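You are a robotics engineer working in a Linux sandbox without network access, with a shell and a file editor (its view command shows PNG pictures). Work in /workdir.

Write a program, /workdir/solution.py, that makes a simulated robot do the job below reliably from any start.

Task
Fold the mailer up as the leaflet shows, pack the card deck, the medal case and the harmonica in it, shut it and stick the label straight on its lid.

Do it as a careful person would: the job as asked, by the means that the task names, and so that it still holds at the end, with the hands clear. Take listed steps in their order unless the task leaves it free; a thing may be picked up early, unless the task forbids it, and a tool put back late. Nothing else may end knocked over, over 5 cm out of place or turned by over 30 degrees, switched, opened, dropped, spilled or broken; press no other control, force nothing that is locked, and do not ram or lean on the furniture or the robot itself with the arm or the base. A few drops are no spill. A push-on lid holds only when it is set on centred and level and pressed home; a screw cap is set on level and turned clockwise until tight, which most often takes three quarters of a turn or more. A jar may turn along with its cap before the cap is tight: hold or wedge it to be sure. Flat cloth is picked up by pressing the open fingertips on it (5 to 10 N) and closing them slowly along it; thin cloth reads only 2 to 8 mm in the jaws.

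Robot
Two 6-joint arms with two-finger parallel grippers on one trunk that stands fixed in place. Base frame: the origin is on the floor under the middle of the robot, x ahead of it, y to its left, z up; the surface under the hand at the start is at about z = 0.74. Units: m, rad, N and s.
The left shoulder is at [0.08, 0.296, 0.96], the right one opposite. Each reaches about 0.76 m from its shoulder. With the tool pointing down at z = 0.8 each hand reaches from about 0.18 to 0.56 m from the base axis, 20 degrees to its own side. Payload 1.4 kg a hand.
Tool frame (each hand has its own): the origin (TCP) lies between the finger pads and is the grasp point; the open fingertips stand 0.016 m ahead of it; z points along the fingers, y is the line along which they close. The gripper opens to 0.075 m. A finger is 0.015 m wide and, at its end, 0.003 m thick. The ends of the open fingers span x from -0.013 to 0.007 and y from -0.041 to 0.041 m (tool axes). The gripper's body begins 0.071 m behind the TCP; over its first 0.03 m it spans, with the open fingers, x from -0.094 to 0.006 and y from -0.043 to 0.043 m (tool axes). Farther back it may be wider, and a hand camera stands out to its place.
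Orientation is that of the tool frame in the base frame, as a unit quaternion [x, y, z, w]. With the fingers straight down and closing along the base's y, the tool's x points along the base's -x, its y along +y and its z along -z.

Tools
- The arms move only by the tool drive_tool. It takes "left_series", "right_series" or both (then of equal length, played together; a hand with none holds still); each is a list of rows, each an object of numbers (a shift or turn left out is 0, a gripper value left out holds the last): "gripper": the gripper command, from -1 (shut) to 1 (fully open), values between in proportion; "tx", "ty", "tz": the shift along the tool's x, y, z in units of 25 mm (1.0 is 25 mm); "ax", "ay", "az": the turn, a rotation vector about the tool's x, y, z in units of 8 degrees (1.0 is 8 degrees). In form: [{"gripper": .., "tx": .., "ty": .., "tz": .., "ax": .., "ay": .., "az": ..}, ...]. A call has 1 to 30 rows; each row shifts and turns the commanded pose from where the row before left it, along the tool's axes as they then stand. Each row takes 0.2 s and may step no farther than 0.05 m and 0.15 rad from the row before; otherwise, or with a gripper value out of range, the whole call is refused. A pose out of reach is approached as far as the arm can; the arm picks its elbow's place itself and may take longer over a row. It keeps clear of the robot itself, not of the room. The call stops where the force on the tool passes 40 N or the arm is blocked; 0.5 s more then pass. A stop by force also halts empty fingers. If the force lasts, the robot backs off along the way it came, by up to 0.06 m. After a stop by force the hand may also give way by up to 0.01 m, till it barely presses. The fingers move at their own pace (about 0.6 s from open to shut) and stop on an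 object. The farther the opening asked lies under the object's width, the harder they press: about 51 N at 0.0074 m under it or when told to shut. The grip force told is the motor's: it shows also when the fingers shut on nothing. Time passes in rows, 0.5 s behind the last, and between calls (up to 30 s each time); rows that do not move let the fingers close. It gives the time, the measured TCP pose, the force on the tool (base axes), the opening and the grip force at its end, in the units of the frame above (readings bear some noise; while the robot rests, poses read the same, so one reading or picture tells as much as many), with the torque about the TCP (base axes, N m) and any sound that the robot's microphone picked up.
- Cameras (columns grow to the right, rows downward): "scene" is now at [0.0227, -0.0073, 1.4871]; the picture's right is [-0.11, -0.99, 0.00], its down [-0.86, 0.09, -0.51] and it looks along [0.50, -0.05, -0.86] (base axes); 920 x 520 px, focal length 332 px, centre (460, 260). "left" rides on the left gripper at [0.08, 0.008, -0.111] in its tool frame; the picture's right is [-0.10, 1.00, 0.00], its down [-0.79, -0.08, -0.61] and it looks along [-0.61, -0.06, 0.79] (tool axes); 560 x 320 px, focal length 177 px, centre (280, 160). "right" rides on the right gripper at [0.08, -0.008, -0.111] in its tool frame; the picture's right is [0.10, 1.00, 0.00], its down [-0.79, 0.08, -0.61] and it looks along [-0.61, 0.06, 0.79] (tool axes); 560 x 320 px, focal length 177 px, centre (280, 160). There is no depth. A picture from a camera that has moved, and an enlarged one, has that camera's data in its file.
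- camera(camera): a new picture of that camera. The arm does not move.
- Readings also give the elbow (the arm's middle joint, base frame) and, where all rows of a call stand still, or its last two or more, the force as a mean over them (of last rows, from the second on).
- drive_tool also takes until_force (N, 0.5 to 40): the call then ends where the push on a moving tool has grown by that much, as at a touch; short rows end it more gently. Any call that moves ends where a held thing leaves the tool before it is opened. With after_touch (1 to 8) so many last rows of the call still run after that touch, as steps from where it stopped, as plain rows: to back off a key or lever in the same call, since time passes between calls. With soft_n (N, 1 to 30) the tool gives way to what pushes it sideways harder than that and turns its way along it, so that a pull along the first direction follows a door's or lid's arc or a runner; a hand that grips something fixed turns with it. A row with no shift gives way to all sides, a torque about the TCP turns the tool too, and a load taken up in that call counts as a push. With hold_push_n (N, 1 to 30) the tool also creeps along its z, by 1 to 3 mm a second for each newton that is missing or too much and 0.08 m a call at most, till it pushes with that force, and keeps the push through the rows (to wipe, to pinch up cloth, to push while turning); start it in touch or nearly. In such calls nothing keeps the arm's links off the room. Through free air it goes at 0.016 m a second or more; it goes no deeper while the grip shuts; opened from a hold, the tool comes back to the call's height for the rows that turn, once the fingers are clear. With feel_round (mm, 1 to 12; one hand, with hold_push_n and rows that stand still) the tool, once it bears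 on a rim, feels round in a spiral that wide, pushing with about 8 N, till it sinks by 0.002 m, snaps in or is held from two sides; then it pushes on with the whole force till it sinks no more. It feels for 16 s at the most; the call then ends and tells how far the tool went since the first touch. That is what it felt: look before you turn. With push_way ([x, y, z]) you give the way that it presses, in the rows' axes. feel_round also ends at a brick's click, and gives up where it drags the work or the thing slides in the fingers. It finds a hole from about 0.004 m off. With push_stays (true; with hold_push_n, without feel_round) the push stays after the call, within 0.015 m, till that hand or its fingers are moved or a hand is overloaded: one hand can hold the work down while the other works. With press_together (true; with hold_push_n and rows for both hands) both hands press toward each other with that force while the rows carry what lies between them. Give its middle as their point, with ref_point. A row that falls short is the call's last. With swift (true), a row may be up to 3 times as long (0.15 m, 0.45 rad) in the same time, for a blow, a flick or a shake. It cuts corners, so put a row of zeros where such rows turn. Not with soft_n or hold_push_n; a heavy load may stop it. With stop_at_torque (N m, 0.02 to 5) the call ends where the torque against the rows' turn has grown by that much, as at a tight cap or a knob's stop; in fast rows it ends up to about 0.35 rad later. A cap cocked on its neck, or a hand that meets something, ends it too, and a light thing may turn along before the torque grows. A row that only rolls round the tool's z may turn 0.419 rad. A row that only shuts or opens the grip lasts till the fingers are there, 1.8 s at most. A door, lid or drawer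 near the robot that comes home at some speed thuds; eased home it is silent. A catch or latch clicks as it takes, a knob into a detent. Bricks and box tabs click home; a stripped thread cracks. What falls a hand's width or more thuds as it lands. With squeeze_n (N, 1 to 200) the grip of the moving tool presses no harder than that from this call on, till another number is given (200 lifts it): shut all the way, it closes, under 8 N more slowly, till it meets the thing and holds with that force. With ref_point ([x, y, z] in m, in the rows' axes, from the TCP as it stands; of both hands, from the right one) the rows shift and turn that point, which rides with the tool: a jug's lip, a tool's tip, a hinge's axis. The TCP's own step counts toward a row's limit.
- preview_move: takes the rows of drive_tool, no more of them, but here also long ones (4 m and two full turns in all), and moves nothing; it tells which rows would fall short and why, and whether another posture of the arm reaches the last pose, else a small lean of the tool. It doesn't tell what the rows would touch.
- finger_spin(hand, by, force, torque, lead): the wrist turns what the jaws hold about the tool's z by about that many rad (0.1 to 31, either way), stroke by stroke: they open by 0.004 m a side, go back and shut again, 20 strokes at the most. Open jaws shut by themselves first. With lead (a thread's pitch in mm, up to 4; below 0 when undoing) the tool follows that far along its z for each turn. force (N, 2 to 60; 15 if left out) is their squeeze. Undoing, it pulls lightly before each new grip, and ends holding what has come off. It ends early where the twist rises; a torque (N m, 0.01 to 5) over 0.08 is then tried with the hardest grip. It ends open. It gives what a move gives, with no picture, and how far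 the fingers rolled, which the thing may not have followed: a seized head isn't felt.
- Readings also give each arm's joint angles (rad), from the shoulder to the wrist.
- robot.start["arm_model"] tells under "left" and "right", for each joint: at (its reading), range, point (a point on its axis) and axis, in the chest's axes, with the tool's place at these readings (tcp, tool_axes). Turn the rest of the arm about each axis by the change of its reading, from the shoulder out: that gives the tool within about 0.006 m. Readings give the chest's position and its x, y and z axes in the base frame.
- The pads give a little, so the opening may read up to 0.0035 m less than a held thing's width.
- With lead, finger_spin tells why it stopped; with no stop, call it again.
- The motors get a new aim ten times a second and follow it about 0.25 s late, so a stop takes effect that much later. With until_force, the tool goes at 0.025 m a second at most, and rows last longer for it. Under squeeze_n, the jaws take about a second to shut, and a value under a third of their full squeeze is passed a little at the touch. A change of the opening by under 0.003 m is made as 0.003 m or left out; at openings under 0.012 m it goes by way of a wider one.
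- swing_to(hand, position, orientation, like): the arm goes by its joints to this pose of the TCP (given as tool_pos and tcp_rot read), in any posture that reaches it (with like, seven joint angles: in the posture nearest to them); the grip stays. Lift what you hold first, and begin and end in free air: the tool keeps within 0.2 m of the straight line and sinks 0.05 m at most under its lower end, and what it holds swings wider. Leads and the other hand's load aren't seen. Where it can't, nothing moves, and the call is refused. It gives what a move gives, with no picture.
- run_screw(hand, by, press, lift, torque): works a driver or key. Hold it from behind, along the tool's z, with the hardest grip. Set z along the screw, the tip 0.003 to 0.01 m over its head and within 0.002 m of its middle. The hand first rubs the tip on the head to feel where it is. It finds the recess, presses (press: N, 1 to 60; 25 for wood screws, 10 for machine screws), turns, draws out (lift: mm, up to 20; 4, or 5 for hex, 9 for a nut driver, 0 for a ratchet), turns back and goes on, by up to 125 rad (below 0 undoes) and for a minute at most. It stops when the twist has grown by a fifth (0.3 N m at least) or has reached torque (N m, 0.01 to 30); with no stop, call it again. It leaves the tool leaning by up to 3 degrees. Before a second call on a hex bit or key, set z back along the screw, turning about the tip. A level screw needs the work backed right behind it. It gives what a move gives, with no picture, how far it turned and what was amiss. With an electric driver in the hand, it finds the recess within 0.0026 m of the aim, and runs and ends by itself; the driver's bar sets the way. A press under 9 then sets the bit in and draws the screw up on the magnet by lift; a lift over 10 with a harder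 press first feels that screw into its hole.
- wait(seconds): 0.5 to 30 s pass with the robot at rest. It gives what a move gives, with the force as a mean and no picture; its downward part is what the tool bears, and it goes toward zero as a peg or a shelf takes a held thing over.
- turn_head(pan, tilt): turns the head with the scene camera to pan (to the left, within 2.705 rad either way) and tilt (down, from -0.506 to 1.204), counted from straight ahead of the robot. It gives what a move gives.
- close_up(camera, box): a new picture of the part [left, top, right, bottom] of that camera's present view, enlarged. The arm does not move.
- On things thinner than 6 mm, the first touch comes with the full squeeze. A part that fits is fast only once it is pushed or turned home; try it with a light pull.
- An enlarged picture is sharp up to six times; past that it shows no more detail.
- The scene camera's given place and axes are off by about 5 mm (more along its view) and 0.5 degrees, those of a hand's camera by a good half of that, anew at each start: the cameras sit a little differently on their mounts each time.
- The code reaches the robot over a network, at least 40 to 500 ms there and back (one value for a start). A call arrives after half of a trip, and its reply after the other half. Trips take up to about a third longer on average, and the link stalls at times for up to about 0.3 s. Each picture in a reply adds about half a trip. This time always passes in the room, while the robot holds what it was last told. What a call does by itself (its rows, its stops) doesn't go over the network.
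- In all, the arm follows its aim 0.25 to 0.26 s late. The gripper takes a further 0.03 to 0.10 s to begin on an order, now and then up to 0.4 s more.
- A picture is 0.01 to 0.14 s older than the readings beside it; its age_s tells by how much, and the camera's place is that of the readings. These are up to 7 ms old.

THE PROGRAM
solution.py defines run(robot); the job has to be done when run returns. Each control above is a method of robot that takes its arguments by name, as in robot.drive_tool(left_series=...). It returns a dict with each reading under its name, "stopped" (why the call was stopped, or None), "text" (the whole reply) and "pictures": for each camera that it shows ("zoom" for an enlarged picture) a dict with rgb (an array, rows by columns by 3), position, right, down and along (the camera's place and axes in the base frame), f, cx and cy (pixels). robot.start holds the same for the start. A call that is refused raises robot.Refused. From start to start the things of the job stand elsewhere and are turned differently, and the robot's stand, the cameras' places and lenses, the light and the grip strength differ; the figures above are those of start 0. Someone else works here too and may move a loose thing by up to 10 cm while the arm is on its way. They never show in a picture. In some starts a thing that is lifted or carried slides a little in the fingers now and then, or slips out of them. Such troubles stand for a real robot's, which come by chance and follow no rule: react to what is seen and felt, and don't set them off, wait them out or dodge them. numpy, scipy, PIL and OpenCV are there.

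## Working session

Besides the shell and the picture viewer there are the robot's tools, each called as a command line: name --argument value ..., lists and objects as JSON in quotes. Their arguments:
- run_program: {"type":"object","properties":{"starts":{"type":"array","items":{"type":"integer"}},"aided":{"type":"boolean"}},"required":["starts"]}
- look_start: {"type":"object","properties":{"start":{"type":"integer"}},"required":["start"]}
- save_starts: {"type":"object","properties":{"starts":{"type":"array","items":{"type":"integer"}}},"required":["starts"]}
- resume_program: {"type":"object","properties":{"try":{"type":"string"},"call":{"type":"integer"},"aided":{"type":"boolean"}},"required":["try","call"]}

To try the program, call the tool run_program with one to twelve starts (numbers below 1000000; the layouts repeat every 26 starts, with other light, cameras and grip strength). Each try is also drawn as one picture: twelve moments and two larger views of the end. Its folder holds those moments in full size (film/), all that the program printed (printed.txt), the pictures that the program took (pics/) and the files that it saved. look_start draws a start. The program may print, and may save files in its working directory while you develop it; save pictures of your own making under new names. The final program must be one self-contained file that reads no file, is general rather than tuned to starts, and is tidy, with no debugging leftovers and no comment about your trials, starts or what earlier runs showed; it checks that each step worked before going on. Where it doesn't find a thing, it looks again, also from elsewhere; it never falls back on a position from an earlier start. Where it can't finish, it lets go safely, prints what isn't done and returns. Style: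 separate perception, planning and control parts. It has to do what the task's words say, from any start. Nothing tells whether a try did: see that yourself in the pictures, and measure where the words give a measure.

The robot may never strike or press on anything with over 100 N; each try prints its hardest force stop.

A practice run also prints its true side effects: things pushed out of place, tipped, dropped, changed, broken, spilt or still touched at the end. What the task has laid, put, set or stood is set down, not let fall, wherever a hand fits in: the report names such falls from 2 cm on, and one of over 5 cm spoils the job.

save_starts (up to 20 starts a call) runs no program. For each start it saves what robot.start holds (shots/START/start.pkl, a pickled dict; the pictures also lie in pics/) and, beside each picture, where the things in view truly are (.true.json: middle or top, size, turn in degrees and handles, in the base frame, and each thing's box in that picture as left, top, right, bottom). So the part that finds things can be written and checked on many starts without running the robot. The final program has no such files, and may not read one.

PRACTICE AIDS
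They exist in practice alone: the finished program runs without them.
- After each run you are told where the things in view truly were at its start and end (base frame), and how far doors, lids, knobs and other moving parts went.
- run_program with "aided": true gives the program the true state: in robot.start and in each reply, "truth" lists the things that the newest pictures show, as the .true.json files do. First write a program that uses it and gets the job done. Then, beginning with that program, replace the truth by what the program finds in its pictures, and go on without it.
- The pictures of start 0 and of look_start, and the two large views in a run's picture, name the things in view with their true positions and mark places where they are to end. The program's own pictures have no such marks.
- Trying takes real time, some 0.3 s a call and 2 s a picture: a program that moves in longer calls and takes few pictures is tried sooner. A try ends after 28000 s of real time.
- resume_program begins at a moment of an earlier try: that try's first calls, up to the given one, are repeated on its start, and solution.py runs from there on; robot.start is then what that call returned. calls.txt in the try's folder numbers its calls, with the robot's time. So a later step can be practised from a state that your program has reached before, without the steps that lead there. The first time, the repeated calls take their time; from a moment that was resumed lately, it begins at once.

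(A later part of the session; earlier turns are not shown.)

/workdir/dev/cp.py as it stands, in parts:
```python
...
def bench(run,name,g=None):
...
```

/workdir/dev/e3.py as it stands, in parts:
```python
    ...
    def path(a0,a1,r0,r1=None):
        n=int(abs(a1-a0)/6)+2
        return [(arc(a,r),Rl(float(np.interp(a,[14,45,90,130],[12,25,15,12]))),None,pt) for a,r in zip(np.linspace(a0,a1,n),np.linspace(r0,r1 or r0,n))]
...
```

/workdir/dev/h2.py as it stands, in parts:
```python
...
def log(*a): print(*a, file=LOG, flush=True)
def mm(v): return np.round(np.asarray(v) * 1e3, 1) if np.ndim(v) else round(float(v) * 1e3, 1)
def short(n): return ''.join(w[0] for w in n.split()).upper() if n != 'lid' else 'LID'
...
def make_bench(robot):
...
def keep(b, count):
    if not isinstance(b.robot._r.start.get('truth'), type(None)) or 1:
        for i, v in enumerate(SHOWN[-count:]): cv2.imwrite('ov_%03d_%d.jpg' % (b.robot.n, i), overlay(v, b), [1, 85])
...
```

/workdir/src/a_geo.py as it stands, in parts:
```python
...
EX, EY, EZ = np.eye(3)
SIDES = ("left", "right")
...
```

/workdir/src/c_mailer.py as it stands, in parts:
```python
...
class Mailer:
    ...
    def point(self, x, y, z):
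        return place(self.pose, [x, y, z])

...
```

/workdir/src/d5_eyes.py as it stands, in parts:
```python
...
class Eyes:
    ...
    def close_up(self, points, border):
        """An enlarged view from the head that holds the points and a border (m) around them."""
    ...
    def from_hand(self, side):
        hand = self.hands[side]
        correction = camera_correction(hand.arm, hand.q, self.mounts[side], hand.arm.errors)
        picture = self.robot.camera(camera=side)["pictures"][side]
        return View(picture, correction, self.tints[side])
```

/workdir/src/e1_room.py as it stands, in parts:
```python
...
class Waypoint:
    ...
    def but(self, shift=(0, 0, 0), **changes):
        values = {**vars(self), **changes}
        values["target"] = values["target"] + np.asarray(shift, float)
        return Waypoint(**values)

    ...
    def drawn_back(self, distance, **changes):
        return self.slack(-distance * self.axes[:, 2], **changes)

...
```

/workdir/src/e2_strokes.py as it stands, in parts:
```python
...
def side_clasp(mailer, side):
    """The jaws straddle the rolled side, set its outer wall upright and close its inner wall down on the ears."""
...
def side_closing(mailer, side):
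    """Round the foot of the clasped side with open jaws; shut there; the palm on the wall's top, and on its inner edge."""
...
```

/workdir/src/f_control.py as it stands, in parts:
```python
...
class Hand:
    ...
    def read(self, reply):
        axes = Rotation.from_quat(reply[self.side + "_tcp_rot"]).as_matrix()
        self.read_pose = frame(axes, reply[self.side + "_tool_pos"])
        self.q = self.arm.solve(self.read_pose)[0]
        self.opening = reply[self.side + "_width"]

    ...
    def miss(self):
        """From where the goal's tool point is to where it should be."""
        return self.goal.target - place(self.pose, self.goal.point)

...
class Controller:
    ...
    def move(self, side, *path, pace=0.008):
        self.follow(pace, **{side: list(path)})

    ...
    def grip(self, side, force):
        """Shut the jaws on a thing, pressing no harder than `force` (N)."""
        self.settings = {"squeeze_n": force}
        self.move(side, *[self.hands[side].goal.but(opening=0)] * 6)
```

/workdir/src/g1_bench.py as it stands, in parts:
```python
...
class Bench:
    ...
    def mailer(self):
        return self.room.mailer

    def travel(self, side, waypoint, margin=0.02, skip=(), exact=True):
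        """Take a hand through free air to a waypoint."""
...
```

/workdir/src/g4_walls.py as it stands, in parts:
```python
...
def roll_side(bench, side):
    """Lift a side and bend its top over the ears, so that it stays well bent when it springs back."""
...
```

```bash
cd /workdir && cat > dev/locks.py <<'EOF'
import sys,glob,re
for run in sys.argv[1:]:
  for f in sorted(glob.glob(f'/workdir/runs/{run}*/log.txt')):
    L=open(f).read().split('\n'); i=0; last=''; bw=''
    while i<len(L):
        l=L[i]
        if 'LOOK' in l:
            last=l
            m=re.search(r' BW=(\S+)',l)
            if m: bw=m.group(1)
        if re.search(r'lock_side [lr] at',l):
            side=l.split()[2]; S=side.upper(); grp=[]; clicks=0
            while i<len(L) and 'LOOK' not in L[i] and 'SETBACK' not in L[i]:
                if 'lock_side' in L[i]: grp.append(re.search(r'miss\((.*?)\)',L[i]).group(1).replace(' ',','))
                clicks+=L[i].count('click'); i+=1
            g=lambda t:' '.join(x.split('=')[1] for x in t.split() if re.match(S+'(OW|WT|IW)=',x))
            print(f.split('/')[-2].replace('start',''),S,'y%s'%last.split()[3][:5],'BW',bw,'|',g(last),'|',' '.join(grp[:3]),'|',clicks,'|',g(L[i]))
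            continue
        i+=1
EOF
python3 dev/locks.py 086 | sort -k2,2 -s; python3 dev/locks.py 085 | grep " R "
```

```text
086_57 L y0.001 BW 87 | 51 46 11(9) | -3,-3,-5 -2,-3,-7 -3,-1,-3 | 2 | 91(90) 88(95) 90(85)
086_62 L y0.003 BW 87 | 50 46 11(11) | -4,-2,-4 -2,-3,-5 -3,-1,-3 | 2 | 89(90) 87(95) 89(85)
086_64 L y0.002 BW 87 | 49 46 12(9) | -2,-2,-5 -2,-3,-7 -2,-1,-3 | 2 | 91(90) 94(95) 94(85)
086_67 L y0.003 BW 88 | 50 49 11(12) | -1,-2,-4 -0,-3,-6 -0,-1,-3 | 2 | 89(90) 86(95) 86(85)
086_70 L y0.001 BW 88 | 49 48 13(13) | -2,-1,-4 -1,-2,-5 -1,-1,-3 | 2 | 89(90) 89(95) 87(85)
086_74 L y0.003 BW 87 | 49 46 11(9) | -2,-2,-4 -1,-3,-6 -2,-1,-2 | 2 | 89(90) 87(95) 87(85)
086_75 L y0.005 BW 87 | 50 49 7(9) | -2,-3,-5 -2,-4,-7 -3,-2,-3 | 2 | 90(90) 89(95) 89(85)
086_77 L y0.016 BW 86 | 48 45 14(9) | -4,-3,-3 -3,-3,-4 -2,-1,-2 | 2 | 89(90) 86(95) 85(85)
086_57 R y-0.00 BW 77(76) | 48 48 16(33) | 2,-3,-10 2,-4,-7 3,-2,-4 | 0 | 52(51) 49(38) 59(71)
086_57 R y-0.00 BW 77(76) | 52(51) 49(38) 59(71) | 3,1,-0 1,0,0 1,1,-4 | 0 | 52(52) 50(42) 62(71)
086_57 R y-0.00 BW 77(76) | 52(52) 50(42) 62(71) | 2,1,0 1,-0,0 1,1,-4 | 0 | 52(52) 52(44) 61(69)
086_57 R y-0.00 BW 83 |  | 18,-13,-41 17,-15,-39 10,-6,-4 | 2 | 91(90) 84(81) 83(98)
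086_62 R y0.181 BW 79(81) | 47 54 17(29) | 2,1,-10 2,-1,-9 1,1,-5 | 0 | 51(51) 51(42) 57(70)
086_62 R y0.181 BW 79(81) | 51(51) 51(42) 57(70) | 1,2,-1 1,1,-1 1,3,-5 | 2 | 90(90) 86(80) 86(99)
086_64 R y0.012 BW 79(80) | 49 48 19(24) | 2,-1,-4 2,-2,-2 2,-0,-5 | 0 | 52(51) 49(46) 62(66)
086_64 R y0.013 BW 79(80) | 52(51) 49(46) 62(66) | 2,1,-1 1,-0,-0 2,2,-6 | 0 | 52(51) 48(48) 64(65)
086_64 R y0.014 BW 79(80) | 52(51) 48(48) 64(65) | 1,2,0 1,1,-0 1,2,-6 | 0 | 52(51) 47(48) 64(65)
086_64 R y0.015 BW 81 |  | 2,2,-0 2,-0,-0 2,1,-4 | 2 | 89(90) 85(95) 86(85)
086_67 R y0.029 BW 82(81) | 49 48 19(24) | 2,-0,-4 2,-2,-2 2,0,-4 | 0 | 52(51) 49(44) 63(67)
086_67 R y0.029 BW 82(81) | 52(51) 49(44) 63(67) | 2,1,-2 1,-0,-0 1,2,-3 | 2 | 88(90) 87(87) 85(93)
086_70 R y-0.00 BW 82(81) | 49 48 17(21) | 2,0,-3 1,-1,-2 1,1,-4 | 2 | 90(90) 86(87) 87(93)
086_73 R y-0.00 BW 80(80) | 48 49 14(24) | 4,-2,-4 3,-3,-3 2,-1,-3 | 0 | 91(90) 85(71) 86(108)
086_74 R y0.013 BW 80(81) | 48 48 15(25) | 3,-2,-3 2,-3,-1 1,-0,-4 | 0 | 51(51) 46(40) 58(65)
086_74 R y0.014 BW 80(81) | 51(51) 46(40) 58(65) | 2,1,-1 2,-1,-0 1,1,-5 | 0 | 51(51) 50(40) 59(70)
086_74 R y0.014 BW 80(81) | 51(51) 50(40) 59(70) | 2,2,-0 1,-1,-1 2,1,-5 | 0 | 51(52) 52(43) 60(70)
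086_74 R y0.014 BW 81 |  | 2,1,-0 1,-0,0 1,0,-3 | 2 | 89(90) 85(95) 87(86)
086_75 R y-0.00 BW 79(80) | 48 49 17(23) | 3,-1,-5 2,-2,-3 2,0,-4 | 0 | 52(51) 51(46) 62(67)
086_75 R y-0.00 BW 79(80) | 52(51) 51(46) 62(67) | 2,0,-1 2,-1,0 2,1,-5 | 0 | 51(51) 54(46) 58(67)
086_75 R y-0.00 BW 79(80) | 51(51) 54(46) 58(67) | 2,2,0 1,0,0 1,2,-3 | 2 | 90(90) 85(95) 86(85)
086_77 R y0.120 BW 80(81) | 48 51 21(29) | 3,1,-5 2,-0,-4 2,2,-5 | 0 | 51(51) 49(46) 61(66)
086_77 R y0.122 BW 80(81) | 51(51) 49(46) 61(66) | 2,1,-1 1,-0,-0 1,2,-4 | 2 | 90(90) 85(95) 87(85)
085_0 R y0.120 BW 80(82) | 49 55 19(32) | 2,0,-4 1,-1,-2 -2,3,1 | 2 | 90(90) 86(88) 85(91)
085_0 R y0.121 BW 80(82) | 90(90) 86(88) 85(91) | -1,1,-0 -2,2,0 1,-1,1 | 0 | 
085_10 R y0.165 BW 79(81) | 47 53 17(30) | 2,2,-8 2,0,-7 0,4,-1 | 2 | 91(90) 84(81) 85(99)
085_10 R y0.165 BW 79(81) | 91(90) 84(81) 85(99) | -1,1,0 -1,3,2 1,0,2 | 0 | 
085_16 R y0.029 BW 81(81) | 49 50 20(26) | 2,0,-2 1,-1,-0 -2,3,-1 | 2 | 88(90) 86(88) 86(91)
085_16 R y0.030 BW 81(81) | 88(90) 86(88) 86(91) | -1,1,0 -1,1,-0 0,-0,0 | 0 | 90(95)
085_17 R y0.012 BW 81(81) | 48 47 14(23) | 2,-0,-3 2,-1,-2 -1,3,0 | 2 | 89(90) 85(80) 86(99)
085_17 R y0.012 BW 81(81) | 89(90) 85(80) 86(99) | -0,0,-0 1,2,2 -0,-1,0 | 0 | 85(94)
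085_19 R y-0.00 BW 80(80) | 50 49 19(24) | 2,1,-2 0,-1,-1 -2,5,1 | 2 | 89(90) 86(81) 86(98)
085_19 R y-0.00 BW 80(80) | 89(90) 86(81) 86(98) | 0,0,0 0,2,1 -1,0,-0 | 0 | 86(92)
085_21 R y-0.00 BW 82(80) | 49 47 16(23) | 3,-1,-3 2,-2,-1 -1,2,-1 | 0 | 52(51) 50(43) 62(69)
085_21 R y-0.00 BW 82(80) | 52(51) 50(43) 62(69) | 2,2,-0 2,0,0 -2,3,1 | 2 | 89(90) 86(88) 86(91)
085_21 R y0.000 BW 82(80) | 89(90) 86(88) 86(91) | -0,2,1 -0,3,1 -0,1,0 | 0 | 86(95)
085_25 R y0.119 BW 78(80) | 48 49 20(28) | 2,1,-5 1,-1,-3 -2,5,1 | 0 | 51(51) 49(42) 57(66)
085_25 R y0.120 BW 78(80) | 51(51) 49(42) 57(66) | 1,0,-1 1,-1,-1 -2,5,1 | 0 | 51(51) 49(42) 60(69)
085_25 R y0.121 BW 78(80) | 51(51) 49(42) 60(69) | 1,2,-1 1,0,-1 -2,5,1 | 0 | 51(51) 51(42) 58(70)
085_25 R y0.121 BW 80 | 73(70) | 1,0,-1 0,-1,-0 -2,5,2 | 2 | 91(90) 91(85) 94(94)
085_25 R y0.121 BW 80 | 91(90) 91(85) 94(94) | 0,1,0 -1,3,4 -1,0,0 | 0 | 
085_3 R y-0.00 BW 79(81) | 48 45 14(18) | 2,-0,-3 1,-1,-2 -2,5,2 | 2 | 90(90) 86(80) 85(99)
085_3 R y-0.00 BW 79(81) | 90(90) 86(80) 85(99) | 0,2,1 -0,5,3 -0,0,1 | 0 | 86(95)
085_4 R y-0.00 BW 79(81) | 49 48 19(22) | 2,-1,-3 1,-3,-2 -1,3,-1 | 0 | 51(51) 52(45) 59(66)
085_4 R y-0.00 BW 79(81) | 51(51) 52(45) 59(66) | 1,-1,-1 1,-2,-0 -1,3,1 | 2 | 90(90) 86(88) 85(91)
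085_4 R y-0.00 BW 79(81) | 90(90) 86(88) 85(91) | -0,1,0 -0,3,0 -1,0,1 | 0 | 
085_8 R y0.059 BW 79(80) | 48 48 18(25) | 3,-1,-4 2,-2,-2 -1,4,2 | 0 | 51(51) 52(42) 59(67)
085_8 R y0.059 BW 79(80) | 51(51) 52(42) 59(67) | 3,1,-2 2,-1,-0 -0,5,2 | 0 | 90(90) 83(75) 84(105)
085_8 R y0.059 BW 79(80) | 90(90) 83(75) 84(105) | -1,1,-0 -1,5,4 -0,1,0 | 2 | 83(95)
```

```bash
cd /workdir; sed -n 1,75p src/c_mailer.py
```

```text
# ======================================================================
# Model of the mailer and of the room
# ======================================================================

CARD = 0.003
SIGN = {"left": -1, "right": 1}
OTHER = {"left": "right", "right": "left"}


class Panel:
    """A convex piece of the blank, in the flat blank's axes: x right, y toward the lid, z up."""

    def __init__(self, corners, parent=None, hinge=(0, 0), outward=(1, 0)):
        corners = np.array(corners, float)
        if cv2.contourArea(corners.astype(np.float32), oriented=True) < 0:
            corners = corners[::-1]
        self.corners = np.c_[corners, np.zeros(len(corners))]
        self.normals = unit(np.cross(np.roll(self.corners, -1, 0) - self.corners, EZ))
        self.parent = parent
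        self.hinge = np.array([*hinge, 0.0])
        self.outward = np.array([*outward, 0.0])
        self.axis = np.cross(self.outward, EZ)

    def outside(self, points):
        """How far points lie outside the outline, seen along the panel's normal."""
        return (points @ self.normals.T - dot(self.corners, self.normals)).max(-1)


def blank_panels():
    def both_ways(half):
        return half + [(-x, y) for x, y in half[::-1]]

    panels = {
        "base": Panel(both_ways([(0.0983, -0.059), (0.0983, 0.059)]), None, (0, 0.059), (0, -1)),
        "front wall": Panel(both_ways([(0.095, -0.1315), (0.095, -0.059)]), "base", (0, -0.059), (0, -1)),
        "back wall": Panel(both_ways([(0.095, 0.059), (0.095, 0.132)]), "base", (0, 0.059), (0, 1)),
        "lid": Panel(both_ways([(0.0868, 0.132), (0.0868, 0.2469)]), "back wall", (0, 0.132), (0, 1)),
        "tuck flap": Panel(both_ways([(0.0822, 0.2469), (0.0822, 0.2935), (0.0763, 0.3076), (0.0622, 0.3135)]),
                           "lid", (0, 0.2469), (0, 1))}
    ear = [(0.095, 0.0625), (0.146, 0.0625), (0.149, 0.0655), (0.149, 0.115), (0.123, 0.128), (0.095, 0.130)]
    wing = [(0.0868, 0.1335), (0.105, 0.137), (0.120, 0.146), (0.136, 0.163), (0.150, 0.183), (0.150, 0.2175),
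            (0.0868, 0.240)]

    def strip(near, far, near_half, far_half):
        return [(near, -near_half), (far, -far_half), (far, far_half), (near, near_half)]

    for side, s in SIGN.items():
        for name, corners, parent, hinge in (
                ("front ear", [(x, -y) for x, y in ear], "front wall", 0.095),
                ("back ear", ear, "back wall", 0.095),
                ("lid wing", wing, "lid", 0.0868),
                ("outer wall", strip(0.0983, 0.1713, 0.0605, 0.0605), "base", 0.0983),
                ("wall top", strip(0.1713, 0.1782, 0.0565, 0.0565), side + " outer wall", 0.1713),
                ("inner wall", strip(0.1782, 0.2487, 0.0565, 0.054), side + " wall top", 0.1782)):
            panels[f"{side} {name}"] = Panel([(s * x, y) for x, y in corners], parent, (s * hinge, 0), (s, 0))
    return panels


PANELS = blank_panels()
CREASES = list(PANELS)  # each is named after the panel that it swings; the base tips about its rear edge


def off_blank(points):
    """How far points lie outside the flat blank."""
    return np.min([panel.outside(points) for panel in PANELS.values()], axis=0)


class Rim:
    """Points along the rims of all panels, with their panel's number and the ways along and out of the rim."""

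    def __init__(self, step):
        rows = []
        for number, panel in enumerate(PANELS.values()):
```

```bash
cd /workdir && for s in 57 74; do echo == $s; awk '/CHECKPOINT 5_back/{f=1} /CHECKPOINT 6_roll/{f=0} f' runs/086_start$s/log.txt | cut -c1-140 | grep -vE "let_go|release|pinch" | head -34; done
```

```text
== 57
CHECKPOINT 5_back 156 pics 46 t 375 cpu 39
  plan_hold  right F17 o60 m13
   159 press r at(210 -6 -3) miss(0 6 5) F(-0 1 -17) w60
   163 go_under l at(-113 198 75) miss(1 0 1) F(1 -0 -1) w0
   165 go_under l at(-66 0 45) miss(16 14 -6) F(2 -4 -9) w0
   167 back_off l at(-106 124 176) miss(0 -0 2) F(-1 0 1) w0
  LOOK 169 0.409 -0.009 -38.5 e-9,-3,-0.5 w0.06 BW=86 LID=7(9)
CHECKPOINT 6 170 pics 48 t 436 cpu 41
== 6 fold the right side
  LOOK 175 0.409 -0.009 -38.6 e-8,-3,-0.6 w0.04 FW=83(82) BW=86
   179 slide_box l at(-74 38 60) miss(1 -2 1) F(-0 -0 0) w2
  LOOK 185 0.424 -0.000 -99.7 e-8,-3,+0.3 w0.02 FW=81 BW=83
   189 slide_box l at(-56 -60 61) miss(0 0 -1) F(-0 -0 1) w2
   190 hold_box_at l at(-56 -66 56) miss(1 5 5) F(-1 -0 -13) w2
  LOOK 191 0.422 -0.001 -100.0 e-8,-3,-0.0 w0.04 FW=88(88)
  plan_pokes  right m10
   195 fold_ear r at(63 34 16) miss(-1 -2 1) F(-1 1 0) w0
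   197 fold_ear r at(147 32 60) miss(-1 -0 1) F(1 0 1) w0
  LOOK 199 0.422 -0.002 -99.7 e-8,-4,+0.3 w0.02 BW=79(79) RBE=83(82)
  plan_pokes  right m13
   202 fold_ear r at(60 -36 14) miss(1 5 2) F(1 -1 2) w0
   204 fold_ear r at(144 -42 59) miss(-0 -1 -1) F(0 -0 0) w0
  LOOK 206 0.422 -0.002 -99.8 e-8,-4,+0.2 w0.04 BW=79(79) RFE=86(86)
   210 straighten_back_wall r at(92 17 51) miss(2 2 1) F(0 -0 -2) w2
   212 straighten_back_wall r at(97 25 57) miss(-0 1 0) F(0 -0 1) w2
  LOOK 216 0.422 -0.000 -99.8 e-8,-2,+0.2 w0.02 BW=77(76) RBE=82(82)
  straighten_back_wall 206 right 
== 74
CHECKPOINT 5_back 128 pics 43 t 285 cpu 36
  plan_hold  right F19 o60 m13
   131 press r at(208 -6 -3) miss(2 6 4) F(0 1 -20) w60
   135 go_under l at(-112 205 66) miss(0 1 -0) F(-1 -0 -0) w0
   137 go_under l at(-65 2 43) miss(15 11 -6) F(1 -4 -8) w0
   139 back_off l at(-106 134 174) miss(0 -1 2) F(-0 0 1) w0
  LOOK 141 0.416 0.001 -36.3 e+3,+2,-0.3 w0.04 BW=82 LID=3(1)
CHECKPOINT 6 142 pics 45 t 344 cpu 38
== 6 fold the right side
  LOOK 147 0.415 0.002 -36.5 e+2,+3,-0.5 w0.03 FW=76(82) BW=82
   151 slide_box l at(-79 39 60) miss(-0 -0 0) F(-0 -0 1) w2
  LOOK 155 0.423 0.011 -99.7 e+2,+2,-0.7 w0.02 FW=82 BW=77
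   159 slide_box l at(-59 -61 60) miss(0 1 1) F(-0 -0 1) w2
   160 hold_box_at l at(-57 -63 57) miss(2 2 4) F(0 0 -14) w2
  LOOK 161 0.422 0.013 -100.4 e+3,+2,-0.4 w0.03 FW=89(88)
  plan_pokes  right m15
   164 fold_ear r at(62 37 19) miss(-0 -3 0) F(-2 1 -1) w0
   166 fold_ear r at(148 33 62) miss(-1 0 1) F(0 0 1) w0
  LOOK 168 0.423 0.013 -100.2 e+4,+2,-0.2 w0.03 BW=75(76) RBE=85(83)
  plan_pokes  right m13
   171 fold_ear r at(61 -37 14) miss(-0 5 2) F(-1 -1 -1) w0
   173 fold_ear r at(143 -41 58) miss(-0 -1 0) F(0 -1 -0) w0
  LOOK 175 0.423 0.013 -100.2 e+4,+1,-0.2 w0.03 BW=75(76) RFE=87(85)
   179 straighten_back_wall r at(92 18 52) miss(2 1 -0) F(0 -1 -1) w2
   181 straighten_back_wall r at(96 27 57) miss(-0 0 0) F(1 -1 2) w2
  LOOK 185 0.423 0.013 -100.2 e+4,+1,-0.2 w0.01 BW=80(81) RBE=85(83)
  straighten_back_wall 175 right 
```

```bash
cd /workdir && cat > exp/lk.py <<'EOF'
def TT(b, tag):
    got={}
    for c in ('scene','left'):
        snap0(b,c); got.update(b.robot.fresh)
    h=b.hands['right']
    log('   PROBE',b.robot.n,tag,' '.join('%s=%.1f'%(short(n),got['mailer '+n]['now']) for n in ('back wall','front wall','right back ear','right front ear','right outer wall','right wall top','right inner wall') if 'mailer '+n in got),'miss',mm(h.miss()),'w',mm(h.opening),'clicks',b.control.clicks)
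def snap0(b,c):
    b.eyes.from_hand(c) if c in SIDES else b.eyes.close_up(b.mailer.point(.09, 0, .05), .09)
    keep(b,1)
def lock_side(bench, side):
    b=bench; control, path = bench.control, side_clasp(bench.mailer, side)
    around, shut, palm, leant = side_closing(bench.mailer, side)
    TT(b,'begin')
    bench.travel(side, path[0].drawn_back(0.045))
    control.move(side, *path, around); TT(b,'around')
    control.move(side, *[shut] * 5, pace=0.004); TT(b,'shut')
    control.grip(side, 4)
    control.move(side, *[palm.but(force=-force * EZ) for force in (8, 16, 24, 24)]); TT(b,'palm24')
    control.move(side, *[palm.but(force=-force * EZ) for force in (3,3)]); TT(b,'palm3')
    control.settings, free = {"squeeze_n": 200}, leant.but(opening=0.036)
    for k in range(3):
        control.move(side, *[leant.but(force=-force * EZ) for force in (3, 3, 12, 24, 24)]); TT(b,'leant24')
        control.move(side, leant, leant.but(0.006*EZ)); TT(b,'up')
    control.move(side, *[leant.but(force=-force * EZ) for force in (3, 3, 12, 24, 24)], *[free.but(force=-24 * EZ)] * 3); TT(b,'free24')
    control.move(side, free, free.but(0.01 * EZ), free.but(0.09 * EZ), pace=0.012); TT(b,'end')
    raise SystemError
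def run(robot):
    b = make_bench(robot); BENCHES.append(b)
    try:
        roll_side(b,'right'); lock_side(b,'right')
    except SystemError: pass
    except Exception: log(traceback.format_exc()[-600:])
EOF
ls runs/086_start74/*.pkl; grep CHECKPOINT runs/086_start74/log.txt | head -12; grep -n "CHECKPOINT 6_roll" runs/086_start{57,64,75}/log.txt
```

```text
runs/086_start74/cp_10.pkl
runs/086_start74/cp_11.pkl
runs/086_start74/cp_12.pkl
runs/086_start74/cp_13.pkl
runs/086_start74/cp_3.pkl
runs/086_start74/cp_4.pkl
runs/086_start74/cp_5.pkl
runs/086_start74/cp_5_back.pkl
runs/086_start74/cp_5_fron.pkl
runs/086_start74/cp_6.pkl
runs/086_start74/cp_6_roll.pkl
runs/086_start74/cp_7.pkl
runs/086_start74/cp_7_roll.pkl
runs/086_start74/cp_8.pkl
runs/086_start74/cp_9.pkl
CHECKPOINT 3 48 pics 24 t 86 cpu 11
CHECKPOINT 4 53 pics 29 t 86 cpu 19
CHECKPOINT 5 68 pics 33 t 126 cpu 22
CHECKPOINT 5_fron 115 pics 41 t 233 cpu 32
CHECKPOINT 5_back 128 pics 43 t 285 cpu 36
CHECKPOINT 6 142 pics 45 t 344 cpu 38
CHECKPOINT 6_roll 185 pics 54 t 467 cpu 46
CHECKPOINT 6_roll 228 pics 64 t 566 cpu 54
CHECKPOINT 6_roll 238 pics 66 t 596 cpu 56
CHECKPOINT 6_roll 270 pics 75 t 666 cpu 63
CHECKPOINT 7 281 pics 77 t 699 cpu 65
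CHECKPOINT 7_roll 309 pics 83 t 779 cpu 70
runs/086_start57/log.txt:121:CHECKPOINT 6_roll 216 pics 57 t 566 cpu 49
runs/086_start57/log.txt:142:CHECKPOINT 6_roll 251 pics 65 t 660 cpu 56
runs/086_start57/log.txt:149:CHECKPOINT 6_roll 262 pics 67 t 698 cpu 58
runs/086_start57/log.txt:170:CHECKPOINT 6_roll 294 pics 76 t 777 cpu 65
runs/086_start64/log.txt:127:CHECKPOINT 6_roll 227 pics 59 t 566 cpu 49
runs/086_start64/log.txt:148:CHECKPOINT 6_roll 262 pics 67 t 652 cpu 55
runs/086_start64/log.txt:155:CHECKPOINT 6_roll 272 pics 69 t 681 cpu 57
runs/086_start64/log.txt:176:CHECKPOINT 6_roll 304 pics 78 t 750 cpu 64
runs/086_start75/log.txt:106:CHECKPOINT 6_roll 191 pics 53 t 556 cpu 46
runs/086_start75/log.txt:122:CHECKPOINT 6_roll 218 pics 59 t 642 cpu 51
runs/086_start75/log.txt:129:CHECKPOINT 6_roll 228 pics 61 t 680 cpu 53
```

```bash
cd /workdir && ls && wc -l src/*.py
```

```text
dev
exp
old
pics
runs
shots
solution.py
src
start0
    84 src/a_geo.py
   161 src/b_arm.py
   181 src/c_mailer.py
    93 src/d1_view.py
   147 src/d2_track.py
   145 src/d3_things.py
    78 src/d4_calib.py
    36 src/d5_eyes.py
   274 src/e1_room.py
   209 src/e2_strokes.py
   101 src/e3_lid.py
    44 src/e4_label.py
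   332 src/e5_layout.py
   193 src/f_control.py
    99 src/g1_bench.py
   112 src/g2_survey.py
   130 src/g3_items.py
   254 src/g4_walls.py
   143 src/g5_lid.py
   105 src/g6_label.py
    61 src/h_run.py
  2982 total
```

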